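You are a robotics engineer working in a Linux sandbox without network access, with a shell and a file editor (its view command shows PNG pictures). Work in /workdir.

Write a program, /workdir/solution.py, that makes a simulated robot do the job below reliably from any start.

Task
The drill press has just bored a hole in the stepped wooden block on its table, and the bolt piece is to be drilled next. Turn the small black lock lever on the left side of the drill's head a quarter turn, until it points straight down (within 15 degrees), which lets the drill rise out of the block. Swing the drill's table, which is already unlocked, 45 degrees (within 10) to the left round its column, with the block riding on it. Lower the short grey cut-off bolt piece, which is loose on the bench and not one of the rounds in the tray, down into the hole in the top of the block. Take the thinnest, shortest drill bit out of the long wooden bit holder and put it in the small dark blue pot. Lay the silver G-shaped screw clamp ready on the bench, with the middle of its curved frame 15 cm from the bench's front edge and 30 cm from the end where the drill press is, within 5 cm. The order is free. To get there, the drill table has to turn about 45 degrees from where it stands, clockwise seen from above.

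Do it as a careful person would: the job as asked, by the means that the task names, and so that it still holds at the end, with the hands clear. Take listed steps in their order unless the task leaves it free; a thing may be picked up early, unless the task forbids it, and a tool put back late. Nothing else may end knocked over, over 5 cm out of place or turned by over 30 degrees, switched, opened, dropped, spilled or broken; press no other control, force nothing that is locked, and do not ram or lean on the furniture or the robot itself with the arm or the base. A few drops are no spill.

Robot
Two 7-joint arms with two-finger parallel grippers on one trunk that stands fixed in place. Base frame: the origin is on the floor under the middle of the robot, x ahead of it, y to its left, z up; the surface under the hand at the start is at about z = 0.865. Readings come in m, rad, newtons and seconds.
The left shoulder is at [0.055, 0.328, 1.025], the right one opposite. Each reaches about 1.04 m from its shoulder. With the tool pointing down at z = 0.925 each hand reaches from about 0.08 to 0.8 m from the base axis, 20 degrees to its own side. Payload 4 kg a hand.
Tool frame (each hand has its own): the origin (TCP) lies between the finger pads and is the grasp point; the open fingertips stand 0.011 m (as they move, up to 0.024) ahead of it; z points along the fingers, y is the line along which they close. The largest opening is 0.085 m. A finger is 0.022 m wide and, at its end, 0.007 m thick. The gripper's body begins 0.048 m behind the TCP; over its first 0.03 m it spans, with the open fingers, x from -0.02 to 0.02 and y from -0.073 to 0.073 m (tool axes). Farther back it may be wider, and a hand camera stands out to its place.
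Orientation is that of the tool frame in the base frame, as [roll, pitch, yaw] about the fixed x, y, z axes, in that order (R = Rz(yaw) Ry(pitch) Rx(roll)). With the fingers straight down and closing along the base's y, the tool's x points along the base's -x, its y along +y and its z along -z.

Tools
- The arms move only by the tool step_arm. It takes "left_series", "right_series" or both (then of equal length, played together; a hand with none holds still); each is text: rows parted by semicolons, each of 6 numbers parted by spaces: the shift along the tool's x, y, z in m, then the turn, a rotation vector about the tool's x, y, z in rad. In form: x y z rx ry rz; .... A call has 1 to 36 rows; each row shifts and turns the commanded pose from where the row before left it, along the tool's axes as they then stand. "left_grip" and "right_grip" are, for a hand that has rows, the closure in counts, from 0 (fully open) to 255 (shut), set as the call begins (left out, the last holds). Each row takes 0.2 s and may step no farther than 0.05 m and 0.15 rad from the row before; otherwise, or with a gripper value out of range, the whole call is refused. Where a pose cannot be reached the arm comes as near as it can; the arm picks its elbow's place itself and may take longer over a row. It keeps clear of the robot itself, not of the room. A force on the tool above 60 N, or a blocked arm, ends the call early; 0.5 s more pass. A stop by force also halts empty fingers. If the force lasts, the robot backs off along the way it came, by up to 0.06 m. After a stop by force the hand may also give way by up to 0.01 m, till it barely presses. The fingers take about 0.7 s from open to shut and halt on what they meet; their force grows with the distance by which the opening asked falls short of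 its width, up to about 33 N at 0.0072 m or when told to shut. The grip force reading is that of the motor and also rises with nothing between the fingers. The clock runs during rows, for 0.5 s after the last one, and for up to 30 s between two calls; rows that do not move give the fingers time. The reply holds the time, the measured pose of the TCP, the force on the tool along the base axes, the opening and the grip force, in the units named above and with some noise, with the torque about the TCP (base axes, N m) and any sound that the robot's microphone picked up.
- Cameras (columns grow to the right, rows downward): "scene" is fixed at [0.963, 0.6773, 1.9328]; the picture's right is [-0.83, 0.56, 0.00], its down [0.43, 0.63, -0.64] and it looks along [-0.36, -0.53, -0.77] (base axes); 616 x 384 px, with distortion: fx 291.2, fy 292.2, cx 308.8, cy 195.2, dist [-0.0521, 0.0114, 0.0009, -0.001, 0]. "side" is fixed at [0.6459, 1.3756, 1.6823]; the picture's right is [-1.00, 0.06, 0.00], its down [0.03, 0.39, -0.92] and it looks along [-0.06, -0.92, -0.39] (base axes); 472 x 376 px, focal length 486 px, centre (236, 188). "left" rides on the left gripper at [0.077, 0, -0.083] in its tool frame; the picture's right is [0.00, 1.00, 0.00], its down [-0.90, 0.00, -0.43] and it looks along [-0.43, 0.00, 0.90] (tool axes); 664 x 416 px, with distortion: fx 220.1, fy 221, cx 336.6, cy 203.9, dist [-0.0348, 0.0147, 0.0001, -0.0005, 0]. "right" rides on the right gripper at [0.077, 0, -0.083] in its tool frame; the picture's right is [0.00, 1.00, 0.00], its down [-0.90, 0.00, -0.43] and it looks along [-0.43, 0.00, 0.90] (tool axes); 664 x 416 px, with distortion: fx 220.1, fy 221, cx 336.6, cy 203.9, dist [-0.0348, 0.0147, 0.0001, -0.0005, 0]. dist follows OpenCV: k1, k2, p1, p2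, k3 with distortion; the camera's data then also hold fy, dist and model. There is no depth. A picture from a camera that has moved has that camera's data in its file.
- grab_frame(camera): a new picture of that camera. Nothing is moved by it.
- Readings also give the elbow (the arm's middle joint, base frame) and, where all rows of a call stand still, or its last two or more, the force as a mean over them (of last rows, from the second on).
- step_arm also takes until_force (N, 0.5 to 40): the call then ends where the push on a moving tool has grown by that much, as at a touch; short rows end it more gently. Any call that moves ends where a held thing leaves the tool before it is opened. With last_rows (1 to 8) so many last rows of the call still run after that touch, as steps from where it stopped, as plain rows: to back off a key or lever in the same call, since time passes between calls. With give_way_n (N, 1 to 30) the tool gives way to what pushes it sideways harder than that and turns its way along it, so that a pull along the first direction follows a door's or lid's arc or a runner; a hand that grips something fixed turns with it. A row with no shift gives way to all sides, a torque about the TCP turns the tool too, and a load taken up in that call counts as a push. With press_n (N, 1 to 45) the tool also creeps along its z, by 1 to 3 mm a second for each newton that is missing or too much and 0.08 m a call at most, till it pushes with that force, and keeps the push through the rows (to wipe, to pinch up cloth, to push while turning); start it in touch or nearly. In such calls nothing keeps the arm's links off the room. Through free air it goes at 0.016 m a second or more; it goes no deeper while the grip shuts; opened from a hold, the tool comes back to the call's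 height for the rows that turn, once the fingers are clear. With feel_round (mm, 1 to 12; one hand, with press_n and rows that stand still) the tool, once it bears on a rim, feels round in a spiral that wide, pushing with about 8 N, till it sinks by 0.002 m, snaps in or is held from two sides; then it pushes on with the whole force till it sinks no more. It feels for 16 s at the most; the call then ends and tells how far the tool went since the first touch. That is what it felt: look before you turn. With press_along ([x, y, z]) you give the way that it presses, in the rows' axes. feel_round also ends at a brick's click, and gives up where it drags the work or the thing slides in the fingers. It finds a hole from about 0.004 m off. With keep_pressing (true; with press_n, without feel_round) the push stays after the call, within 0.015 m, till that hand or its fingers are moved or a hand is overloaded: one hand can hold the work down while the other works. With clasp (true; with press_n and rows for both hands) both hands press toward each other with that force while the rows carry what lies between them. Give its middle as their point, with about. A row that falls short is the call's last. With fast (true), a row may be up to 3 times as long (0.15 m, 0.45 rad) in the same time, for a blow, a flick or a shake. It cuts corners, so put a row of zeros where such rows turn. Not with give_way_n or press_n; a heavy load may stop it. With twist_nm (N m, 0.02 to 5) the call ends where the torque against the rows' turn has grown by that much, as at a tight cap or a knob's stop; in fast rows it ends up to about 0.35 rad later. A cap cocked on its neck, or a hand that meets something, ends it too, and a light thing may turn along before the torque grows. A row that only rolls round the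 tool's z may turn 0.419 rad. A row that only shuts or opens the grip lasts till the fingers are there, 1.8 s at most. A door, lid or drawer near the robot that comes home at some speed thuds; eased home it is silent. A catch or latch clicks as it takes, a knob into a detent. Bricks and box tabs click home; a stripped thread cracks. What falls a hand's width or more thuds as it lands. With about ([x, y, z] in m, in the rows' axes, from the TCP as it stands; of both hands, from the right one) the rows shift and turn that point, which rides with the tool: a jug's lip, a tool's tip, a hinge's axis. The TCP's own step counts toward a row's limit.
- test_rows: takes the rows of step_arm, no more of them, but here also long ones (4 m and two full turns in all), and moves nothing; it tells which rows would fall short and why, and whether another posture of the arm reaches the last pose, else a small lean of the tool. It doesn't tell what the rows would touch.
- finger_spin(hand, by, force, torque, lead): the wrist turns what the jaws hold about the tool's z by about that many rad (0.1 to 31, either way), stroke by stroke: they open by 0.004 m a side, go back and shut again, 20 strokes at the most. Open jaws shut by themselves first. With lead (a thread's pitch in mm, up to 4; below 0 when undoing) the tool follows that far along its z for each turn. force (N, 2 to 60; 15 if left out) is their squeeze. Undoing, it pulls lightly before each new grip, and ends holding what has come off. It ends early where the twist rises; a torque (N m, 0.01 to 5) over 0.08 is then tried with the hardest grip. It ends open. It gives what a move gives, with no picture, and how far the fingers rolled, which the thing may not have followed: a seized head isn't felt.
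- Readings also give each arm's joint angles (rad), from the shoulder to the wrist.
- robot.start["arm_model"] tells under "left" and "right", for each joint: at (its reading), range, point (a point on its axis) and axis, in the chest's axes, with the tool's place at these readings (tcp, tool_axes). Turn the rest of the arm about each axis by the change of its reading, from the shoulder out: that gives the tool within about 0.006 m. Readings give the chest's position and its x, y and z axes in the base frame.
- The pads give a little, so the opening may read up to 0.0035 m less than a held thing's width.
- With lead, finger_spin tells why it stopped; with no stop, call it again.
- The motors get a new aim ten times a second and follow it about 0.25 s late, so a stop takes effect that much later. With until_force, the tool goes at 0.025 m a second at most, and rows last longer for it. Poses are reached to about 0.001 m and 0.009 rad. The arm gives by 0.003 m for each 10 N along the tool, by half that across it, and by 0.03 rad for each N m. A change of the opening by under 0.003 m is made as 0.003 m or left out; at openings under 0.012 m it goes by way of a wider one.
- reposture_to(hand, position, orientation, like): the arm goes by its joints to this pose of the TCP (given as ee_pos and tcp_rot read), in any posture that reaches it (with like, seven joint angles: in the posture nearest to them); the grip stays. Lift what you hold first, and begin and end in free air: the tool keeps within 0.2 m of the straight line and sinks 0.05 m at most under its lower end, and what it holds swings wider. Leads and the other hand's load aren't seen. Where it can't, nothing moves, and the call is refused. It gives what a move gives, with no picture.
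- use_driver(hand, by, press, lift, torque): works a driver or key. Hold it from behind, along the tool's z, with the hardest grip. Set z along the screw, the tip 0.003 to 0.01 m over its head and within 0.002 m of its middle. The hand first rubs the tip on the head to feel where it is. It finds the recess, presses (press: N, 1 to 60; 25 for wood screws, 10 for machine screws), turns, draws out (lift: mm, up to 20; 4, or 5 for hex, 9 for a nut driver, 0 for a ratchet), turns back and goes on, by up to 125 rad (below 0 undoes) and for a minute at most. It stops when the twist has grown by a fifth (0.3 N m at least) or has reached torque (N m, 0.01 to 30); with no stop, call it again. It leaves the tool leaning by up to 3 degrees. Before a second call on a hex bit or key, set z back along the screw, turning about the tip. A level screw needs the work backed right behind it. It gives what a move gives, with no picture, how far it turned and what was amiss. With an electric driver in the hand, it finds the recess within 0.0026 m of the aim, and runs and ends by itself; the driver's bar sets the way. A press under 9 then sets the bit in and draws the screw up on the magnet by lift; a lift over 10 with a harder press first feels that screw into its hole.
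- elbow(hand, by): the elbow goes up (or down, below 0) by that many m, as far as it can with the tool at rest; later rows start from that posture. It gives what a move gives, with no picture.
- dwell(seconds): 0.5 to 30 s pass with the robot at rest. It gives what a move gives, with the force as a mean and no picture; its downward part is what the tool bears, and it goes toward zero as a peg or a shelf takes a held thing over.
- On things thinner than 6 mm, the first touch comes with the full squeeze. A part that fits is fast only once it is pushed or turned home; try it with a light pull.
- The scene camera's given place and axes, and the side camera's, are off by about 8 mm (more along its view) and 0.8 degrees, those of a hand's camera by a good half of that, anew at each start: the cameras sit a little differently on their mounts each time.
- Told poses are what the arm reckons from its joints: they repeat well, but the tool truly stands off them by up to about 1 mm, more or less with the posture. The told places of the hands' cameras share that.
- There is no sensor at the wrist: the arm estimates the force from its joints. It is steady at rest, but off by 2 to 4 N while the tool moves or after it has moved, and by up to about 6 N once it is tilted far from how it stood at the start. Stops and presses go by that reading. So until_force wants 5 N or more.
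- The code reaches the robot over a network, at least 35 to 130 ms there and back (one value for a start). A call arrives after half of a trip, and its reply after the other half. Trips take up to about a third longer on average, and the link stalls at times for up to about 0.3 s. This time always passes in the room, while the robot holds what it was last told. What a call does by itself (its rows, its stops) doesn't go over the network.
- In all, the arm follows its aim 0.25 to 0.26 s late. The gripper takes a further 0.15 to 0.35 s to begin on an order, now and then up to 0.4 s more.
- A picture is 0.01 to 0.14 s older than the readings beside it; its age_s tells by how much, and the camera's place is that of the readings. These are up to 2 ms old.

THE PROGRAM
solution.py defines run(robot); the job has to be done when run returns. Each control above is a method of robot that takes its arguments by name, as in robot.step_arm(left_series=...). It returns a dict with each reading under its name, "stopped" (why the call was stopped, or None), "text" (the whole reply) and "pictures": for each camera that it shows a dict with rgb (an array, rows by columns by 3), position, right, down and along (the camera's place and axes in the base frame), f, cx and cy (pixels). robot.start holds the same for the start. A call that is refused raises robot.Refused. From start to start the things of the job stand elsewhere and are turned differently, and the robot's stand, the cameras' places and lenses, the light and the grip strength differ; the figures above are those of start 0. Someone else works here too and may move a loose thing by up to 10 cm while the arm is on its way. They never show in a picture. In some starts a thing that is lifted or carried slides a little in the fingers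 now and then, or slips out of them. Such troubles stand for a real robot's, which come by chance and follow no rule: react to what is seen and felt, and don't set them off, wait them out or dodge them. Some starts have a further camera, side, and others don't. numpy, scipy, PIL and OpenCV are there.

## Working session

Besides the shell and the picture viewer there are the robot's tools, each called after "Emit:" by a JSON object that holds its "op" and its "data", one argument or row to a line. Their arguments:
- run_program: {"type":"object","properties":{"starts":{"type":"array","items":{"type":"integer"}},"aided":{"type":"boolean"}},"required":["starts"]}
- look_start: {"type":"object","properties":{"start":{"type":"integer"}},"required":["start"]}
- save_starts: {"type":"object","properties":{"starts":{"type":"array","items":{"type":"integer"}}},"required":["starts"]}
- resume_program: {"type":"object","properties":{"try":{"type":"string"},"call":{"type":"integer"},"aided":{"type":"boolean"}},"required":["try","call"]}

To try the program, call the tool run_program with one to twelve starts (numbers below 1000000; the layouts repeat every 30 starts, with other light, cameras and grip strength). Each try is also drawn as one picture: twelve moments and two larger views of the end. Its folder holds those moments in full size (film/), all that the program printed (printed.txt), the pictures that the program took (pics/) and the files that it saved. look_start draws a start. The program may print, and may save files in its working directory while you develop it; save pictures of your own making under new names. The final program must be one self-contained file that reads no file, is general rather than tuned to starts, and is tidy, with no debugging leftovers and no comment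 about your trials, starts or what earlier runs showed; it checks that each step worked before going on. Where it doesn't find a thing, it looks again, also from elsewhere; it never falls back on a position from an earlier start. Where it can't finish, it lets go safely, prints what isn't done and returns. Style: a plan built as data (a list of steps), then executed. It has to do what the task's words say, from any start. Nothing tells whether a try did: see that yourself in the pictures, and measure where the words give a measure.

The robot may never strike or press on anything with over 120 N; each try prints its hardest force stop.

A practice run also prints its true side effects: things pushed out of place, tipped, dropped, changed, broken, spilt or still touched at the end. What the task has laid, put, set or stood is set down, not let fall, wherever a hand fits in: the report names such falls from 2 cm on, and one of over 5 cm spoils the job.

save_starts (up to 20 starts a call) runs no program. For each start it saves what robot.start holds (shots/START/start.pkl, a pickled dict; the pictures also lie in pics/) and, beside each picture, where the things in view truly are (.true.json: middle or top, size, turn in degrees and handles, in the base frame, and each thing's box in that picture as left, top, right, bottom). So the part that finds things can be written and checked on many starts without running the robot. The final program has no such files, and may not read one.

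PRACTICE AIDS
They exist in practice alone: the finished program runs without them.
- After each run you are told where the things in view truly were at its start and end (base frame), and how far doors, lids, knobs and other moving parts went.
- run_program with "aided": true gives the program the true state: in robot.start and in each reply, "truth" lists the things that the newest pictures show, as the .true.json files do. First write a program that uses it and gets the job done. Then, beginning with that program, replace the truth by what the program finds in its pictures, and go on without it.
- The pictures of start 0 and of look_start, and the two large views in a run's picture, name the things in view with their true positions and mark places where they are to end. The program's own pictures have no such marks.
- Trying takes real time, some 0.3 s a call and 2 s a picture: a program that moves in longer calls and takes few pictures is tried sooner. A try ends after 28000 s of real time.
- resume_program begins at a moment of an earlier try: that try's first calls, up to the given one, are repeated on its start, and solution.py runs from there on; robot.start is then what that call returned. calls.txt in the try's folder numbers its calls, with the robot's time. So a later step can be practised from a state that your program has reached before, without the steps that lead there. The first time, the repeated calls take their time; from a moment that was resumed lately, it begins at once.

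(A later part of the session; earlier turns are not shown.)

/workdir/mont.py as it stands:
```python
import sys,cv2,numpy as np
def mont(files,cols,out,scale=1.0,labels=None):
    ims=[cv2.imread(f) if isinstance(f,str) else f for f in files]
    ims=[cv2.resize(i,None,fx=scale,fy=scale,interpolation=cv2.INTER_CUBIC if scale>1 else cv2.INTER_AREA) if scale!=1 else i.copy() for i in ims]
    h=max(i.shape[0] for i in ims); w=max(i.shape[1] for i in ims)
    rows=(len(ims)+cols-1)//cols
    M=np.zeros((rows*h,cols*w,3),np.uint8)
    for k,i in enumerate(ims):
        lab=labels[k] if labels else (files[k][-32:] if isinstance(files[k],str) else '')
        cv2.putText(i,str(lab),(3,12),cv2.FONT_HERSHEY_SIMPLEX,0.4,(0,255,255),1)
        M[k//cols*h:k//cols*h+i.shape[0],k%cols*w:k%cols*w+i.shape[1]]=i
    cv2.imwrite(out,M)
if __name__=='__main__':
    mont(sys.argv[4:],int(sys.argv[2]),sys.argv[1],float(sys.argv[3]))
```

```bash
cd /workdir && cat p6*.py
```

```text
# ---------------------------------------------------------------- looking

SURVEY = {  # for each hand: the place looked at in the bench's frame, distance, azimuth and pitch
    "left": (((0.42, 0.65, 0), 0.45, 0, 75), ((0.25, 0.45, 0), 0.33, -30, 85), ((0.62, 0.42, 0), 0.38, -20, 60),
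             ((0.62, 0.70, 0), 0.36, 5, 60)),
    "right": (((0.28, 0.25, 0), 0.40, 15, 75), ((0.22, 0.42, 0), 0.33, 45, 80), ((0.47, 0.14, 0.05), 0.34, -35, 55))}
SWEEP = corners((0.15, 0.40, 0.65), (0.25, 0.50, 0.75), (0,))


class Scene:
    """Where the things on the bench are, which of that is unsure, and the ways to see them."""

    def __init__(self, robot):
        self.cell = Cell(robot)
        self.at, self.unsure, self.inside = {}, set(), set()
        self.surveys, self.table_shots, self.before = [], [], {}
        self.lever_angle, self.drill_is_up = 0.0, False

    def note(self, name, frame):
        """Keep where a thing is, so that the arms stay clear of it."""
        self.at[name] = frame
        self.cell.room[name] = KINDS[name][1].solids(frame) if frame.fallen else SHAPES[name](frame)

    def note_taking(self, name):
        """Keep where a thing is taken from, and the pictures so far, which show what else lies about."""
        self.before[name] = self.at[name].origin, [shot for arm in self.cell.arms.values() for shot in arm.mount.shots]

    def solids(self, *names):
        return [solid for name in names for solid in self.cell.room.get(name, ())]

    def is_known(self, name):
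        return name in self.at and name not in self.unsure

    def know(self, name):
        """Where a thing is; if that is unsure, it is looked for first."""
        if name in self.unsure:
            getattr(self, f"see_{name}", partial(self.seek, name))()
            self.unsure.discard(name)
        return self.at[name]

    def find_bench(self):
        """Find the bench's corner by the drill, from where the hands stand or else from over the front edge."""
        shots = [arm.look() for arm in self.cell.arms.values()]
        for y in (None, -0.45, -0.2):
            if y:
                self.cell.room["bench"] = [Solid(Frame(np.zeros(3)), (0.2, -2, 0), (2, 2, BENCH_HEIGHT + 0.1)),
                                           Solid(Frame(np.zeros(3)), (0.5, -2, 0), (2, 2, 2))]
                shots.append(self.cell.arms["right"].observe(vantages(np.array([0.25, y, BENCH_HEIGHT]), 0.45, 90, 85)))
            surplus, bench = BENCH.candidates(shots, np.array([0.3, -0.4, BENCH_HEIGHT]), (0.2, 0.45), 1)[0]
            if surplus > 0:
                self.at["bench"], self.surveys = bench, shots
                self.cell.room.update(bench_room(bench), head=[Solid(bench, (0.32, -0.1, 0), (0.9, 0.25, 1))],
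                                      holder=[Solid(bench, (0.6, 0.4, 0), (0.9, 1.0, 0.15))])
                return
        raise Trouble("the bench's corner is not to be seen")

    def survey(self):
        """Look the bench over with both hands, and note the drill and the loose things roughly."""
        bench = self.at["bench"]
        for hand, views in SURVEY.items():
            arm = self.cell.use(self.cell.arms[hand])
            for target, *view in views:
                with suppress(NoWay):
                    self.surveys.append(arm.observe(vantages(bench.to_base(target), *view)))
        bench = self.at["bench"] = fit(self.surveys, bench, (0.005, 0.005, 0, 1), pattern=BENCH.pattern)[1]
        self.cell.room.update(bench_room(bench))
        surplus, drill = DRILL.candidates(self.surveys, bench.to_base((0.55, 0.15, 0)), (0.25, 0.2), 2, bench.yaw)[0]
        if surplus < 0:
            raise Trouble("the drill press is not to be seen")
        self.note("drill", drill)
        self.note("table", drill)
        self.note_head(drill)
        self.note_block_under_drill()
        for name in ("holder", "clamp", "pot", "bolt"):
            self.note(name, self.sightings(name, self.surveys, *self.whole_bench())[0][1])
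        self.note("bit", self.at["holder"].moved((0, 0, BIT_FOOT)))
        self.unsure |= {"head", "bit", "clamp", "pot", "bolt"}

    def whole_bench(self):
        half = np.array(BENCH_SIZE) / 2
        return self.at["bench"].to_base((*half, 0)), half

    def ledges(self):
        """The solids on top of which a thing may land instead of on the bench, with their names."""
        return [("drill", self.cell.room["drill"][0]), ("table", self.cell.room["table"][0]),
                *(("block", solid) for solid in self.cell.room["block"])]

    def ground_under(self, point):
        tops = [solid.top for _, solid in self.ledges() if solid.distance(at_height(point, solid.top)) < 1e-6]
        return at_height(point, max([BENCH_HEIGHT] + [top for top in tops if top < point[2] + 0.015]))

    def doubt(self, name, frame):
        """How much speaks against a sighting: it is on no surface, in another thing, or lay there before this fell."""
        place = frame.origin
        others = self.solids("drill", "block", *({"holder", "clamp", "pot"} - self.unsure - {name}) & set(self.at))
        floats = norm(self.ground_under(place) - place) > 0.001
        if floats or any(solid.distance(place + 0.005 * UP) < 0.001 for solid in others):
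            return 1.0
        kind = KINDS[name][frame.fallen]
        taken_from, shots = self.before.get(name, (place, ()))
        has_moved = isinstance(kind, SmallRod) and norm(place - taken_from) > 0.03
        return 0.5 * presence(shots, *kind.solids(frame)) if has_moved else 0.0

    def sightings(self, name, shots, middle, reach):
        """Where a loose thing may be, the likeliest first, each with how sure that is."""
        kinds = [kind for kind in KINDS[name] if kind.pattern and (name in self.before or not kind.fallen)]
        areas = [(at_height(middle, BENCH_HEIGHT), reach)]
        if len(KINDS[name]) > 1 and name in self.before:
            areas += [(at_height(solid.middle, solid.top), 0.14) for _, solid in self.ledges()
                      if solid.distance(at_height(middle, solid.top)) < np.max(reach)]
        per_metre = 0 if name in ("holder", "clamp") else 40  # small things have many lookalikes
        found = [pair for kind, (place, span) in product(kinds, areas)
                 for pair in kind.candidates(shots, place, span, 2 + int(per_metre * np.max(span)))]
        found = [(surplus - self.doubt(name, frame), frame) for surplus, frame in found]
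        return sorted(found, key=lambda pair: -pair[0])

    def views_of(self, target, distance=0.27, pitch=68, aside=22):
        """Two close pictures of a place, from the side of the nearer shoulder."""
        shoulder = min((arm.shoulder for arm in self.cell.arms.values()), key=lambda point: norm(point - target))
        azimuth = bearing(target - shoulder)
        return self.cell.observe(*(vantages(target, distance, azimuth + side * aside, pitch) for side in (1, -1)))

    def suggestions(self, name):
        """Places to look for a loose thing, and from how steeply above and how far aside to look: where it
        last was, then what old and new pictures of the whole bench suggest."""
        last = self.at[name].origin
        yield last, 68, 22
        yield at_height(last, BENCH_HEIGHT), 48, 40
        for fresh in (False, True):
            if fresh:
                spots = self.at["bench"].to_base(SWEEP)
                self.surveys = self.cell.observe(*(vantages(spot, 0.3, 0, 70) for spot in spots))
            if fresh or name not in self.before:
                for _, frame in self.sightings(name, self.surveys, *self.whole_bench())[:3]:
                    yield frame.origin, 68, 22

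    def seek(self, name):
        """Find a loose thing in close pictures that are aimed at it; give those."""
        for place, *view in self.suggestions(name):
            with suppress(NoWay):
                for _ in range(3):
                    shots = self.views_of(place + 0.02 * UP, 0.27, *view)
                    for reach in (0.02, 0.17):
                        surplus, frame = self.sightings(name, shots, place, reach)[0]
                        aimed = norm((frame.origin - place)[:2]) < 0.04
                        if aimed and surplus > 0.05 * (reach < 0.05):
                            self.note(name, frame)
                            return shots
                    if aimed or surplus < -0.08:
                        break
                    place = frame.origin
        raise Lost(f"the {name} is not to be seen")

    def is_on_table(self, name):
        return self.at[name].origin[2] > BENCH_HEIGHT + 0.1

    def is_still_there(self, name, arm):
        """Whether the hand that has come to a thing sees it in its place; notes what it sees."""
        if self.is_on_table(name):
            return True
        frame = KINDS[name][self.at[name].fallen].recheck(arm.look(), self.at[name])
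        if frame:
            self.note(name, frame)
        else:
            self.unsure.add(name)
        return bool(frame)

    def bare_spots(self, near):
        """Places where the bench is bare and clear of the drill's table, the nearest first."""
        spots = lattice(near - 0.3, near + 0.3, 0.03, BENCH_HEIGHT).reshape(-1, 3)
        around = spots[:, None] + np.vstack([circle(0.015, 0, 6), circle(0.04, 0)])
        good = evidence(self.surveys, "wood", around).mean(1) > 0.85
        good &= self.at["bench"].to_local(spots)[:, :2].min(1) > 0.12
        for solid in self.solids("drill", "wall", "holder", "pot", "clamp"):
            good &= solid.distance(spots) > 0.07
        good &= norm((spots - self.at["drill"].origin)[:, :2]) > 0.3
        return sorted(spots[good], key=lambda spot: norm(spot - near))

    # ------------------------------------------------------------ the drill press

    def note_head(self, frame):
        """Note the head and its lever by a frame at the column's foot that is turned like the head."""
        self.note("head", frame.moved(-COLUMN_FROM_LEVER))
        self.cell.room["lever"] = lock_lever(self.at["head"], self.lever_angle)

    def note_block_under_drill(self):
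        quill = self.at["head"].to_base(QUILL_FROM_LEVER)
        self.note("block", Frame(at_height(quill, BENCH_HEIGHT + BLOCK_TOP), self.at["table"].yaw))

    def see_head(self):
        """Measure the head's place, the lever's angle and the chuck's height."""
        head = self.at["head"]
        shots = self.cell.observe(*(vantages(head.to_base((0, -0.01, -0.02)), distance, head.yaw + azimuth, pitch, 0.5)
                                    for distance, azimuth, pitch in ((0.26, -52, 14), (0.22, -80, 22))))
        heads = [self.at["drill"].moved(yaw=yaw).moved(-COLUMN_FROM_LEVER) for yaw in range(-15, 16)]
        head = max(heads, key=lambda frame: sharpness(shots, drill_head(frame)))
        score, head = fit(shots, head, (0.002, 0.003, 0.001, 1), drill_head(head))
        if score < 0.35:
            raise Trouble("the drill's head is not to be made out")
        screens = drill_head(head)
        self.lever_angle = max(range(-20, 101, 2), key=lambda angle: sharpness(shots, lock_lever(head, angle), screens))
        self.note_head(head.moved(COLUMN_FROM_LEVER))
        self.drill_is_up = collar_height(shots[0], head) > -0.07
        if not self.drill_is_up:
            self.note_block_under_drill()

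    def table_angle(self):
        return self.at["drill"].yaw - self.at["table"].yaw

    def note_table(self, angle):
        """Note the table at this angle, with the block riding on it."""
        old, new, riding = self.at["table"], self.at["drill"].moved(yaw=-angle), self.at["block"]
        self.note("block", new.moved(old.to_local(riding.origin), riding.yaw - old.yaw))
        self.note("table", new)

    @contextmanager
    def table_imagined_at(self, angle):
        true_angle = self.table_angle()
        self.note_table(angle)
        try:
            yield
        finally:
            self.note_table(true_angle)

    def see_table(self):
        """Measure the table's angle and the place of the block on it; give the pictures."""
        azimuth = self.at["table"].yaw / 2 - 30
        shots = self.cell.observe(*(vantages(self.at["block"].origin, distance, azimuth + aside, pitch, 0.6)
                                    for distance, aside, pitch in ((0.24, 10, 50), (0.17, -10, 72))))
        drill, screens = self.at["drill"], self.solids("head")
        self.note_table(max(range(-6, 66), key=lambda a: sharpness(shots, drill_table(drill.moved(yaw=-a)), screens)))
        frame = self.at["block"]
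        for spread in (0.008, 0.002):
            score, frame = fit(shots, frame, (spread, spread, 0, 400 * spread), block(frame), screens=screens)
        if score < 0.35:
            raise Trouble("the block is not to be made out on the table")
        self.note("block", frame)
        if "table" in self.unsure:
            self.table_shots = shots
        return shots

    # ------------------------------------------------------------ the bolt piece and the drill bit

    def see_hole(self, shot):
        """Measure the block's place by its hole, in a close picture from above."""
        self.note("block", fit([shot], self.at["block"], (0.006, 0.006, 0, 2), block(self.at["block"]), HOLE)[1])

    def finds_on_table(self, name):
        """Whether a thing has fallen on the drill's table; it shows there only by comparison with earlier pictures."""
        arms = {arm.mount: arm for arm in self.cell.arms.values()}
        with suppress(NoWay, cv2.error):
            shots = [Retake(self.cell.use(arms[old.mount]).observe([Way([old.tool])]), old) for old in self.table_shots]
            for surplus, frame in self.sightings(name, shots, self.at["block"].origin, 0.02)[:1]:
                if surplus > -0.25:
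                    self.note(name, frame)
                    return True
        return False

    def see_bolt(self):
        """Find the bolt; once it has left the fingers, it may be in the hole or on the drill's table."""
        distance = norm((self.at["bolt"].origin - self.at["block"].origin)[:2]) if "bolt" in self.before else np.inf
        if distance < 0.04 and shows_bolt(self.see_table(), self.at["block"]):
            self.inside.add("bolt")
        elif not (distance < 0.25 and self.table_shots and self.finds_on_table("bolt")):
            self.seek("bolt")

    def see_holder(self):
        """Measure the holder, and tell its thin end from the other by the bits that stand in it; give the pictures."""
        shots = self.views_of(self.at["holder"].to_base((0, -0.136, 0.04)), 0.26, 48)
        frame = self.sightings("holder", shots, self.at["holder"].to_base((0, -0.136, 0)), 0.2)[0][1]
        fits = [fit(shots, end, (0.003, 0.003, 0, 1), holder(end)) for end in (frame, frame.moved((0, -0.272, 0), 180))]
        score, frame = max(fits, key=lambda pair: pair[0])
        if score < 0.22:
            raise Trouble("the bit holder is not to be made out")
        self.note("holder", frame)
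        return shots

    def see_bit(self):
        """Find the thinnest bit: in the pot if it was let go near that, else in the holder or lying about."""
        if self.at["bit"].fallen and norm(self.at["bit"].origin - self.at["pot"].origin) < 0.08:
            shots, pot = self.seek("pot"), self.at["pot"]
            if shows_bit(shots, pot) or shows_bit(self.views_of(pot.origin, 0.22, 80, 50), pot):
                return self.inside.add("bit")
        shots = self.see_holder()
        slot = self.at["holder"].moved((0, 0, BIT_FOOT))
        if sharpness(shots, BIT.solids(slot)[:1]) > 0.14:
            self.note("bit", slot)
        else:
            self.seek("bit")


def collar_height(shot, head):
    """Height of the chuck's black collar over the lever's pivot."""
    axis = head.to_base(QUILL_FROM_LEVER)
    heights = np.arange(-0.115, -0.045, 0.001)
    face = 0.02 * heading(bearing(shot.place - axis) + np.linspace(-45, 45, 9))
    light = np.median(shot.sample(shot.light, axis + heights[:, None, None] * UP + face)[0], 1)
    return float(heights[ndimage.uniform_filter1d(light, 15).argmin()])


def shows_bolt(shots, block):
    """Whether the bolt's shiny top fills the block's hole, and nothing stands up from there or lies beside it."""
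    top, above = block.to_base(disc(0.003, 0.002, 0.001)), block.to_base(disc(0.002, 0.016, 0.001))
    around = block.to_base(np.stack([circle(radius, 0.002, 36) for radius in (0.010, 0.012, 0.014, 0.016)]))
    shine = [shot.sample(shot.steel, top)[0].mean() + np.ptp(shot.sample(shot.light, top)[0]) / 2 for shot in shots]
    stray = [max(shot.sample(shot.odd, above)[0].mean(), shot.sample(shot.odd, around)[0].mean(0).max())
             for shot in shots]
    return np.mean(shine) > 1.1 and min(stray) < 0.6


def shows_bit(shots, pot):
    """Whether a thin dark streak lies over that part of the pot's floor which shows through its mouth."""
    floor = pot.to_base(disc(0.019, POT_FLOOR, 0.0007))
    for shot in shots:
        dark, seen = shot.sample(shot.dark_lines, floor)
        seen &= norm((shot.on_level(shot.project(floor), pot.origin[2] + POT_HEIGHT) - pot.origin)[:, :2]) < 0.02
        if np.sort(dark * seen)[-20:].mean() > 0.4:
            return True
    return False


def is_over_pot(shot, pot):
    """Whether no bench shows, between or beside the fingers, where the pot's mouth should be."""
    return shot.sample(shot.wood, pot.to_base(disc(0.019, POT_HEIGHT, 0.0007)))[0].mean() < 0.025
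```

```bash
cd /workdir && ls runs | wc -l && grep -l "slipped" runs/*/printed.txt | while read f; do echo "$f: $(grep -h slipped $f | sort | uniq -c | tr '\n' ';') -> $(tail -1 $f | cut -c1-80)"; done; cat dev.py
```

```text
128
runs/017_start23/printed.txt:       1 lower the bolt into the hole: the bolt slipped out of the fingers; -> Not done: have the bolt within reach; lower the bolt into the hole.
runs/019_start39/printed.txt:       1 lower the bolt into the hole: the bolt slipped out of the fingers; -> Not done: have the bolt within reach; lower the bolt into the hole; put the bit 
runs/020_start12/printed.txt:       2 lower the bolt into the hole: the bolt slipped out of the fingers;     13 put the bit in the pot: the bit slipped out of the fingers; -> put the bit in the pot: the bit slipped out of the fingers
runs/020_start16/printed.txt:       1 lower the bolt into the hole: the bolt slipped out of the fingers; -> have the bolt within reach: neither arm finds a clear way to the bolt
runs/021_start64/printed.txt:       1 lower the bolt into the hole: the bolt slipped out of the fingers; -> undone []
runs/034_start14/printed.txt:       1 lower the bolt into the hole: the bolt slipped out of the fingers; -> undone []
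runs/043_start16/printed.txt:       2 lay the clamp ready: the clamp slipped out of the fingers;      1 lower the bolt into the hole: the bolt slipped out of the fingers; -> undone []
runs/043_start18/printed.txt:       1 lay the clamp ready: the clamp slipped out of the fingers; -> undone []
runs/047_start1/printed.txt:       1 lower the bolt into the hole: the bolt slipped out of the fingers; -> undone []
runs/047_start3/printed.txt:       1 lower the bolt into the hole: the bolt slipped out of the fingers; -> undone []
runs/047_start7/printed.txt:       1 lower the bolt into the hole: the bolt slipped out of the fingers; -> undone ['have the bolt within reach', 'lower the bolt into the hole']
runs/048_start101/printed.txt:       2 put the bit in the pot: the bit slipped out of the fingers; -> The job is done.
runs/048_start98/printed.txt:       1 put the bit in the pot: the bit slipped out of the fingers; -> The job is done.
runs/048_start99/printed.txt:       1 lower the bolt into the hole: the bolt slipped out of the fingers; -> The job is done.
runs/049_start98/printed.txt:       1 put the bit in the pot: the bit slipped out of the fingers; -> undone []
runs/050_start0/printed.txt:       1 put the bit in the pot: the bit slipped out of the fingers; -> undone ['put the bit in the pot']
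runs/050_start1/printed.txt:       6 put the bit in the pot: the bit slipped out of the fingers; -> undone ['put the bit in the pot']
runs/050_start14/printed.txt:       4 put the bit in the pot: the bit slipped out of the fingers; -> undone ['put the bit in the pot']
runs/050_start15/printed.txt:       1 put the bit in the pot: the bit slipped out of the fingers; -> undone ['put the bit in the pot']
runs/050_start3/printed.txt:       1 put the bit in the pot: the bit slipped out of the fingers; -> undone ['put the bit in the pot']
runs/052_start14/printed.txt:       1 112 0.052 skew 0 twice 0 z 11.6 11.9 w 0.0177 0.008 0 the bit slipped out of the fingers;      1 46 0.03 skew 0 twice 0 z -0.7 -0.7 w 0.0029 0.0029 0 the bit slipped out of the fingers;      1 60 0.031 skew 20 twice 0 z -0.9 -0.7 w 0.0029 0.0029 0 the bit slipped out of the fingers;      1 60 0.031 skew 20 twice 0 z 0.0 0.2 w 0.0029 0.0029 0 the bit slipped out of the fingers;      1 90 0.064 skew 0 twice 0 z -0.2 0.2 w 0.0029 0.0029 0 the bit slipped out of the fingers; -> 90 0.064 skew 0 twice 0 z -0.2 0.2 w 0.0029 0.0029 0 the bit slipped out of the 
runs/055_start1/printed.txt:       9 put the bit in the pot: the bit slipped out of the fingers; -> undone ['put the bit in the pot']
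runs/055_start11/printed.txt:       2 put the bit in the pot: the bit slipped out of the fingers; -> undone ['put the bit in the pot']
runs/055_start15/printed.txt:       1 put the bit in the pot: the bit slipped out of the fingers; -> undone []
runs/055_start20/printed.txt:       2 put the bit in the pot: the bit slipped out of the fingers; -> undone ['put the bit in the pot']
runs/055_start8/printed.txt:       9 put the bit in the pot: the bit slipped out of the fingers; -> undone ['put the bit in the pot']
runs/059_start1/printed.txt:       1 put the bit in the pot: the bit slipped out of the fingers; -> undone []
runs/059_start13/printed.txt:       1 put the bit in the pot: the bit slipped out of the fingers; -> undone []
runs/059_start20/printed.txt:       1 put the bit in the pot: the bit slipped out of the fingers; -> undone []
runs/059_start27/printed.txt:       1 put the bit in the pot: the bit slipped out of the fingers; -> undone ['put the bit in the pot']
runs/059_start8/printed.txt:       2 put the bit in the pot: the bit slipped out of the fingers; -> undone []
runs/060_start204/printed.txt:       1 put the bit in the pot: the bit slipped out of the fingers; -> Not done: put the bit in the pot.
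import json,pickle,sys,time,os,traceback
import numpy as np
import dv
from dv import *
np.set_printoptions(precision=4,suppress=True,linewidth=200)
def patch(robot):
    if 'arm_model' not in robot.start: robot.start['arm_model']=pickle.load(open('/workdir/shots/0/start.pkl','rb'))['arm_model']
CN=[0,0]; LOGF=['log.txt']
def LOG(*a):
    with open(LOGF[0],'a') as f: print('[%d %.0fs]'%(CN[0],CN[1]),*a,file=f)
def wrapf(owner,name,fmt):
    f=getattr(owner,name) if not isinstance(owner,dict) else owner[name]
    def g(*a,**k):
        t=time.process_time(); r=f(*a,**k)
        try:
            m=fmt(r,*a,**k)
            if m: LOG('  '+name,m,'cpu%.1f'%(time.process_time()-t))
        except Exception as e: LOG('logerr',name,repr(e))
        return r
    if isinstance(owner,dict): owner[name]=g
    else: setattr(owner,name,g)
NAMES=dict(bolt='cut-off bolt piece',pot='dip pot',clamp='rusty screw clamp',bit='3 mm drill bit',block='holding block bore',holder='3 mm drill bit',head='quill lock lever',table='drill table',drill='drill table')
WATCH={'cut-off bolt piece':'bolt','dip pot':'pot','rusty screw clamp':'clamp','3 mm drill bit':'bit','holding block bore':'block'}
LAST={}; TRACK=[False]
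def watch(c,r):
    if 'truth' in r: c.truth={t['name']:t for t in r['truth']}
    for t in r.get('truth',()):
        n=WATCH.get(t['name'])
        if not n: continue
        p=np.array(t.get('centre',t.get('top'))); held=next((a for a in c.arms.values() if a.hold and a.hold.name==n),None)
        if held: LOG('  HELD',n,(((p-held.place)@held.axes)*1000).round(0),'vs foot',((p-held.foot)*1000).round(0),'tilt',t.get('tilt'),'yaw',t.get('yaw'),'w %.4f'%held.opening,'T',held.read('torque').round(2) if n=='clamp' else '')
        elif n in LAST and norm(p-LAST[n])>0.005: LOG('  MOVED',n,LAST[n],'->',p,'tilt',t.get('tilt'),'yaw',t.get('yaw'))
        LAST[n]=p
class Spy:
    def __init__(s,robot): s.robot=robot; s.start=robot.start; s.Refused=robot.Refused; s.cell=None
    def __getattr__(s,control):
        def f(**a):
            c=s.cell; CN[0]+=1
            try: r=getattr(s.robot,control)(**a)
            except s.Refused as e: LOG('REFUSED',control,str(e)[:150]); raise
            if 't' in r: CN[1]=r['t']; c.reading=r
            watch(c,r)
            if control in('step_arm','reposture_to'):
                h='left' if 'left_series' in a or a.get('hand')=='left' else 'right'; arm=c.arms[h]
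                ex={k:v for k,v in r.items() if not k.startswith(('left_','right_','chest')) and 'allow a turn' not in k and k not in('t','stopped','text','pictures','truth','arm_model','stops so far')}
                LOG(control[:4],h[0],arm.place.round(4),'F',arm.read('force').round(1),'w %.4f f%.0f'%(arm.opening,arm.read('finger_force')),{k:v for k,v in a.items() if k not in('left_series','right_series','hand','position','like','orientation','press_along')} or '',r['stopped'] or '',ex or '')
                if TRACK[0] and arm.hold: CN[0]+=1; watch(c,s.robot.grab_frame(camera=h))
            return r
        return f
_init=Cell.__init__
def init(self,robot):
    spy=Spy(robot); spy.cell=self; _init(self,spy)
Cell.__init__=init
def vs(job,name,f):
    t=(getattr(job.cell,'truth',None) or {}).get(NAMES[name])
    if not t: return ''
    if name=='head': return 'true pivot %s now %s'%(t['pivot'],t['now'])
    if name in('table','drill'): return 'err %s now %s'%(((f.origin-t['pivot'])[:2]*1000).round(1),t['now'])
    p=np.array(t.get('centre',t.get('top'))); return 'err %s true %s yaw %s tilt %s'%(((f.origin-p)[:2]*1000).round(1),p,t.get('yaw'),t.get('tilt'))
def azp(ax): return 'az %.0f p %.0f'%(bearing(np.cross(UP,ax[:,1])),np.degrees(np.arctan2(-ax[2,2],ax[2,0])))
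wrapf(Scene,'note',lambda r,j,n,f:'%s %s %.1f %s %s'%(n,f.origin,f.yaw,'FALLEN' if f.fallen else '',vs(j,n,f)))
wrapf(Scene,'sightings',lambda r,j,n,sh,m,re:'%s n=%d '%(n,len(sh))+' '.join('%.2f@%s%s'%(a,b.origin.round(3),'F'*b.fallen) for a,b in r[:3]))
wrapf(Arm,'reach',lambda r,a,w,l:'%s %d ways %s cost %.1f q %s'%(a.hand[0],len(w),azp(r.poses[-1][1]),r.cost,a.q.round(1)))
wrapf(Arm,'reposture',lambda r,a,w,l:'REPOSTURE '+a.hand)
wrapf(Job,'best_hold',lambda r,j,n,*a:'%s %s'%(n,r and (r[0].hand,r[1].pitch,round(r[1].cost,1))))
wrapf(Scene,'see_head',lambda r,j:'lever %s up %s'%(j.lever_angle,j.drill_is_up))
wrapf(dv.__dict__,'collar_height',lambda r,*a:'%.3f'%r)
wrapf(dv.__dict__,'likeness',lambda r,*a:'%.2f'%r)
for _n in('is_over_pot','shows_bit','shows_bolt'): wrapf(dv.__dict__,_n,lambda r,*a:str(r))
wrapf(Kind,'recheck',lambda r,*a:'ok' if r else 'FAILED')
wrapf(dv.__dict__,'fit',lambda r,sh,f,sp,solids=(),pattern=(),screens=():'%.2f d=%s %.1f'%(r[0],((r[1].origin-f.origin)*1000).round(1),r[1].yaw-f.yaw) if sys._getframe(3).f_code.co_name!='candidates' else None)
_look=Arm.look
def look(self):
    s=_look(self); c=self.cell; fr=sys._getframe(1)
    tag=[]
    while fr and fr.f_code.co_name not in('run','do'): tag.append(fr.f_code.co_name); fr=fr.f_back
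    tag='/'.join(t for t in tag[::-1] if t not in('g','observe','<listcomp>','execute','know'))
    pic=dict(rgb=s.rgb.astype(np.uint8),position=s.told_place,right=s.told_axes[:,0],down=s.told_axes[:,1],along=s.told_axes[:,2],f=s.focal[0],fy=s.focal[1],cx=s.centre[0],cy=s.centre[1],dist=s.lens)
    with open('shots.pkl','ab') as f: pickle.dump((self.hand,pic,self.place,self.axes,self.opening,s.blockers,getattr(c,'truth',None),'%d %s'%(CN[0],tag),self.mount.error.copy()),f)
    LOG('look',tag); return s
Arm.look=look
_plan=dv.plan
def logged_plan(job):
    steps=_plan(job)
    for s in steps:
        def do(f=s.do,n=s.name):
            LOG('=====',n)
            try: f()
            except Trouble as e: LOG('TROUBLE',e); raise
            except Exception: LOG('CRASH',traceback.format_exc()); raise
        s.do=do
    rec=job.recover
    def recover():
        try: rec()
        except Exception: LOG('RECOVER FAILED',traceback.format_exc()); raise
    job.recover=recover
    return steps
dv.plan=logged_plan

# ---- practice only: let a held thing fall at chosen places, to test the recovery
DROPS={}
def next_drops():
    import fcntl
    try:
        with open('/workdir/drops.json','r+') as f:
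            fcntl.flock(f,fcntl.LOCK_EX); q=json.load(f); d=q.pop(0) if q else {}; f.seek(0); f.truncate(); json.dump(q,f)
    except FileNotFoundError: d={}
    DROPS.clear(); DROPS.update(d); LOG('DROPS',d); return d
_pick=Job.pick
def pick(job,name,later):
    arm=_pick(job,name,later)
    if DROPS.get(name):
        ref,x,y,z=DROPS[name].pop(0); p=job.at[ref].to_base((x,y,z)); LOG('DROPPING',name,ref,p)
        arm.reach([Way([arm.hold.pose(p,az,t)]) for az in range(0,360,15) for t in((0,) if arm.hold.can_stand else (90,))],Limits(0.03,(),arm.hold))
        arm.step([np.zeros(6)]*3,0.03); arm.step([np.zeros(6)]*5,0)
    return arm
Job.pick=pick
def run(robot,only=None):
    d=next_drops(); job=Job(robot); steps=dv.plan(job)
    if d:
        for s in steps: s.tries+=sum(len(v) for k,v in d.items() if k!='only')
    if d.get('only'): steps=[s for s in steps if s.name.split()[0] in d['only']]
    u=execute(steps,job.recover); import resource; LOG('rss',resource.getrusage(resource.RUSAGE_SELF).ru_maxrss//1024,'cpu',time.process_time()); print('undone',u)
```

```bash
cd /workdir && cat p0*.py && cat dv.py build.sh driver.py && cat runs/060_start204/calls.txt | sed -n 170,235p | cut -c1-150
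```

```text
"""Bench job at a drill press, done with two arms and their hand cameras.

Lengths are in metres and angles in degrees, except joint angles and rotation vectors.
"""
from contextlib import contextmanager, suppress
from dataclasses import dataclass, replace
from functools import cached_property, lru_cache, partial
from itertools import product

import cv2
import numpy as np
from scipy import ndimage
from scipy.optimize import least_squares
from scipy.sparse.csgraph import dijkstra
from scipy.spatial.transform import Rotation

UP = np.array([0.0, 0.0, 1.0])
HANDS = ("left", "right")
BENCH_HEIGHT = 0.865


class Trouble(Exception):
    """A step did not go as it should."""


class NoWay(Trouble):
    """No clear way leads to where a hand is wanted."""


class Lost(Trouble):
    """A search of the whole bench did not find a thing."""


# ---------------------------------------------------------------- geometry

def norm(v):
    return np.linalg.norm(v, axis=-1)


def unit(v):
    v = np.asarray(v, float)
    return v / norm(v)[..., None]


def heading(angle):
    """Level unit vector at this angle from the base's x axis."""
    a = np.radians(angle)
    return np.stack([np.cos(a), np.sin(a), np.zeros_like(a)], -1)


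def bearing(v):
    return np.degrees(np.arctan2(v[..., 1], v[..., 0]))


def turn(vector):
    return Rotation.from_rotvec(vector).as_matrix()


def turn_between(first, second):
    """Rotation vector, in the axes of the first frame, that leads to the second."""
    return Rotation.from_matrix(np.swapaxes(first, -1, -2) @ second).as_rotvec()


def about_up(angle):
    return turn(np.radians(angle) * UP)


def at_height(point, z):
    return np.array([point[0], point[1], z])


def aim(azimuth, pitch):
    """Tool axes with the fingers along azimuth, pitch below level, the camera on top."""
    p = np.radians(pitch)
    z = heading(azimuth) * np.cos(p) - UP * np.sin(p)
    x = heading(azimuth) * np.sin(p) + UP * np.cos(p)
    return np.stack([x, np.cross(z, x), z], 1)


def corners(*spans):
    """All points that take one value from each span."""
    return np.array(list(product(*spans)), float)


def lattice(low, high, spacing, z):
    """Points on the level z, as an array with x along its rows' index and y along its columns'."""
    x, y = np.meshgrid(np.arange(low[0], high[0], spacing), np.arange(low[1], high[1], spacing), indexing="ij")
    return np.stack([x, y, np.full_like(x, z)], -1)


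def rectangle(low, high, z, spacing=0.004):
    """Points that fill a level rectangle evenly."""
    spans = [np.linspace(a, b, int(abs(b - a) / spacing) + 2) for a, b in zip(low, high)]
    return corners(*spans, (z,))


def circle(radius, z, count=16):
    return radius * heading(np.arange(count) * 360 / count) + z * UP


def disc(radius, z, spacing):
    points = rectangle((-radius, -radius), (radius, radius), z, spacing)
    return points[norm(points[:, :2]) <= radius]


def border(x, y, z, spacing):
    """Points along a level rectangle's sides, which are this far from its middle."""
    return stroke([(x, y), (-x, y), (-x, -y), (x, -y), (x, y)], z, spacing)


def stroke(path, z, spacing=0.004):
    """Points along a level line through the (x, y) corners of a path."""
    path = np.c_[path, np.full(len(path), z)]
    return np.vstack([np.linspace(a, b, int(norm(b - a) / spacing) + 1, endpoint=False)
                      for a, b in zip(path, path[1:])])


@dataclass
class Frame:
    """A thing's origin, its turn about the vertical, the lean of its z toward its x, and whether it has fallen over."""
    origin: np.ndarray
    yaw: float = 0.0
    lean: float = 0.0
    fallen: bool = False

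    @cached_property
    def axes(self):
        return about_up(self.yaw) @ turn([0, np.radians(self.lean), 0])

    def to_base(self, local):
        return self.origin + np.asarray(local, float) @ self.axes.T

    def to_local(self, point):
        return (np.asarray(point, float) - self.origin) @ self.axes

    def moved(self, local=(0, 0, 0), yaw=0.0, lean=0.0):
        return Frame(self.to_base(local), self.yaw + yaw, self.lean + lean)


@dataclass
class Solid:
    """A box between two corners given in a frame; its edges along that frame's z may be rounded."""
    frame: Frame
    low: tuple
    high: tuple
    rounding: float = 0.0

    middle = property(lambda self: self.frame.to_base(np.add(self.low, self.high) / 2))
    top = property(lambda self: self.frame.to_base(self.high)[2])

    def distance(self, points):
        low, high = np.array(self.low), np.array(self.high)
        d = np.abs(self.frame.to_local(points) - (low + high) / 2) - (high - low) / 2
        x, y = d[..., 0] + self.rounding, d[..., 1] + self.rounding
        side = np.hypot(np.maximum(x, 0), np.maximum(y, 0)) + np.minimum(np.maximum(x, y), 0)
        side, z = side - self.rounding, d[..., 2]
        return np.hypot(np.maximum(side, 0), np.maximum(z, 0)) + np.minimum(np.maximum(side, z), 0)

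    def outline(self, eye):
        """Points on the edges that face the eye, and the edges' directions there."""
        low, high, eye = np.array(self.low), np.array(self.high), self.frame.to_local(eye)
        spacing = np.clip(np.sort(high - low)[2] / 24, 0.0015, 0.008)
        (x0, y0), (x1, y1) = low[:2] + self.rounding, high[:2] - self.rounding
        hubs = np.array([[x1, y1, 0], [x0, y1, 0], [x0, y0, 0], [x1, y0, 0]])
        rim, angles = [], []
        for k, hub in enumerate(hubs):
            arc = 90 * k + np.linspace(0, 90, 7 if self.rounding else 2)
            side = np.linspace(hub, hubs[(k + 1) % 4], int(norm(hub - hubs[(k + 1) % 4]) / spacing) + 2)[1:-1]
            rim += [hub] * len(arc) + list(side)
            angles += list(arc) + [90 * k + 90] * len(side)
        normals = heading(np.array(angles))
        rim = np.array(rim) + self.rounding * normals
        facing = ((eye - rim) * normals).sum(1) > 0
        upright = facing != np.roll(facing, -1)
        if not self.rounding:
            upright |= facing & (np.diff(angles, append=360) > 0)
        share = np.clip(norm(rim - np.roll(rim, 1, 0)) / spacing, 0, 1)
        thinned = np.diff(np.floor(np.cumsum(share)), prepend=0) > 0
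        points, directions = [], []
        for z, open_to_eye in ((low[2], eye[2] < low[2]), (high[2], eye[2] > high[2])):
            shown = thinned & (facing | open_to_eye)
            points.append(rim[shown] + z * UP)
            directions.append(np.cross(UP, normals[shown]))
        for z in np.arange(low[2] + spacing / 2, high[2], spacing):
            points.append((rim + np.roll(rim, -1, 0))[upright] / 2 + z * UP)
            directions.append(np.tile(UP, (upright.sum(), 1)))
        return self.frame.to_base(np.vstack(points)), np.vstack(directions) @ self.frame.axes.T


def rod(frame, radius, start, end):
    """A cylinder along a frame's z axis."""
    return Solid(frame, (-radius, -radius, start), (radius, radius, end), radius)


def backed(pose, distance):
    """A tool's pose drawn back along its fingers."""
    return pose[0] - distance * pose[1][:, 2], pose[1]


def raised(pose, height):
    return pose[0] + height * UP, pose[1]
import json,pickle,sys,time,os,glob
import numpy as np
for f in sorted(glob.glob('/workdir/p[0-9]_*.py')): exec(compile(open(f).read(),f,'exec'))
np.set_printoptions(precision=4,suppress=True,linewidth=200)
from mont import mont
def load(run,cal='saved'):
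    mounts={h:Mount() for h in HANDS}; out=[]
    with open(glob.glob(f'/workdir/runs/{run}*/shots.pkl')[0],'rb') as f:
        while True:
            try: r=pickle.load(f)
            except EOFError: break
            h,p,pl,ax,op=r[:5]
            s=Shot(p,mounts[h],(pl,ax),op,r[5] if len(r)>5 else ()); s.hand=h; out.append(s)
            if len(r)>5: s.truth,s.tag,s.err=r[6:9]
            if cal=='fit': mounts[h].add(s)
            else:
                if mounts[h].wood is None: mounts[h].wood=wood_tint(s)
                if len(r)>5: mounts[h].error=s.err
    return out
def bgr(s,k=1):
    im=np.clip(s.rgb if hasattr(s,'rgb') else s,0,255).astype(np.uint8)
    im=np.ascontiguousarray(im[...,::-1]) if im.ndim==3 else cv2.cvtColor(im,cv2.COLOR_GRAY2BGR)
    return cv2.resize(im,None,fx=k,fy=k,interpolation=cv2.INTER_CUBIC) if k!=1 else im
def poly(im,s,pts,k=1,col=(0,255,0),closed=False):
    pts=np.array(pts,float)
    if closed: pts=np.vstack([pts,pts[:1]])
    P=np.concatenate([np.linspace(a,b,8) for a,b in zip(pts,pts[1:])]); u=s.project(P)
    if np.abs(u).max()<1100: cv2.polylines(im,[np.round(((u+.5)*k-.5)*16).astype(np.int32)],False,col,1,cv2.LINE_AA,4)
def wire(im,s,so,k=1,col=(0,255,0)):
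    l,h,r=np.array(so.low),np.array(so.high),so.rounding; ring=[]
    for (cx,cy),a0 in zip([(h[0]-r,h[1]-r),(l[0]+r,h[1]-r),(l[0]+r,l[1]+r),(h[0]-r,l[1]+r)],(0,90,180,270)):
        ring+=[np.array([cx,cy,0])+r*heading(a0+a) for a in((0,30,60,90) if r else (0,))]
    ring=np.array(ring)
    for z in(l[2],h[2]): poly(im,s,so.frame.to_base(ring+[0,0,z]),k,col,True)
    for p in ring[::max(1,len(ring)//4)]: poly(im,s,so.frame.to_base([p+[0,0,l[2]],p+[0,0,h[2]]]),k,col)
def mark(im,s,p,k=1,col=(0,0,255),r=4):
    for u in np.atleast_2d(s.project(p)):
        if np.abs(u).max()<2000: cv2.circle(im,tuple(np.round(((u+.5)*k-.5)*16).astype(int).tolist()),int(r*16),col,1,cv2.LINE_AA,4)
def tri(obs):
    A=np.zeros((3,3));b=np.zeros(3)
    for s,u in obs:
        r=s.rays(u); M=np.eye(3)-np.outer(r,r); A+=M; b+=M@s.place
    p=np.linalg.solve(A,b); return p,[float(norm(s.project(p)-u).round(1)) for s,u in obs]
def loadpics(run,hand,mount=None,opening=0.085):
    mount=mount or Mount(); out=[]
    for f in sorted(glob.glob(f'/workdir/runs/{run}*/pics/*_{hand}.png')):
        p=json.load(open(f[:-3]+'json')); p['rgb']=cv2.imread(f)[...,::-1]; s=Shot(p,mount,None,opening); s.name=os.path.basename(f)[:3]; s.hand=hand
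        t=np.radians(25.5); M=np.array([[0,1,0],[-np.cos(t),0,-np.sin(t)],[-np.sin(t),0,np.cos(t)]]); R=s.told_axes@M
        s.tool=(s.told_place-R@CAMERA_PLACE,R); out.append(s)
    return out

def post(foot,r,h): return rod(Frame(np.array(foot,float)),r,0,h)
def dots(im,s,pts,k=1,col=(0,255,0)):
    for u in s.project(pts):
        if np.abs(u).max()<2000: cv2.circle(im,tuple(np.round(((u+.5)*k-.5)*16).astype(int).tolist()),8,col,-1,cv2.LINE_AA,4)
def crop(im,s,p,k,w,h=None):
    h=h or w; u=(s.project(p)+.5)*k; return cv2.getRectSubPix(im,(int(w*k),int(h*k)),(float(u[0]),float(u[1])))
def escore(shots,solids,screens=()):
    t=0;n=0
    for s in shots:
        try: p,nm=visible_edges(s,solids,screens)
        except Exception: continue
        if not len(p): continue
        pr=s.sample(s.edges,p)[0]; x,y=nm.T; ac=(pr*np.c_[x*x,2*x*y,y*y]).sum(1); sl=np.sqrt(np.maximum(2*ac-pr[:,0]-pr[:,2],0)); t+=(sl/(sl+.08)).sum(); n+=len(p)
    return t/max(n,1)
def dims(sets,x,make,steps=(0.002,0.001,0.0005),rng=3):
    x=np.array(x,float)
    f=lambda x: np.mean([escore(sh,*make(F,x)) for sh,F in sets])
    for st in steps:
        for i in range(len(x)):
            c=[x+np.eye(len(x))[i]*st*k for k in range(-rng,rng+1)]; v=[f(y) for y in c]; x=c[int(np.argmax(v))]
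    return x,max(v)
def shift_of(n):
    import tr; return at_height(np.array(tr.truth(n%30)['drill table']['centre'])-tr.truth(0)['drill table']['centre'],0)+np.array(tr.truth(0)['workbench']['top'])-[0.65,0.54,0.865]
def draw(s,solids,k=2,screens=()):
    im=bgr(s,k); dots(im,s,visible_edges(s,solids,screens)[0],k); return im
#!/bin/sh
cd /workdir && cat p0_head.py p1_arm.py p2_cell.py p3_cam.py p4_fit.py p5_things.py p6_scene.py p7_job.py p8_plan.py > solution.py
import sys,os; sys.path.insert(0,'/workdir')
import dev
def run(robot):
    dev.TRACK[0]=False
    dev.run(robot)
170 361.9 s dwell
171 362.0 s grab_frame
172 364.7 s step_arm
173 365.6 s step_arm
174 366.7 s dwell
175 366.9 s grab_frame
176 370.6 s step_arm
177 374.6 s step_arm
178 376.2 s step_arm
179 377.3 s dwell
180 377.4 s grab_frame
181 379.4 s step_arm
182 380.3 s step_arm
183 381.4 s dwell
184 381.5 s grab_frame
185 387.6 s step_arm
186 388.4 s step_arm
187 389.6 s dwell
188 389.7 s grab_frame
189 392.5 s step_arm
190 393.5 s step_arm
191 394.6 s dwell
192 394.7 s grab_frame
193 398.3 s step_arm
194 400.7 s step_arm
195 403.0 s step_arm
196 404.1 s dwell
197 404.2 s grab_frame
198 406.9 s step_arm
199 408.5 s step_arm
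200 409.6 s dwell
201 409.8 s grab_frame
202 415.2 s step_arm
203 416.1 s step_arm
204 417.2 s dwell
205 417.4 s grab_frame
206 419.5 s step_arm
207 420.4 s step_arm
208 421.5 s dwell
209 421.6 s grab_frame
210 426.4 s step_arm
211 427.4 s step_arm
212 428.5 s dwell
213 428.6 s grab_frame
214 431.0 s step_arm
215 431.8 s step_arm
216 432.9 s dwell
217 433.1 s grab_frame
218 438.1 s step_arm
219 438.9 s step_arm
220 440.0 s dwell
221 440.1 s grab_frame
222 442.9 s step_arm
223 443.8 s step_arm
224 444.9 s dwell
225 445.0 s grab_frame
226 450.4 s step_arm
227 452.0 s step_arm
228 453.1 s dwell
229 453.4 s grab_frame
230 455.7 s step_arm
231 456.7 s step_arm
232 457.8 s dwell
233 458.0 s grab_frame
234 462.6 s step_arm
235 463.4 s step_arm
```

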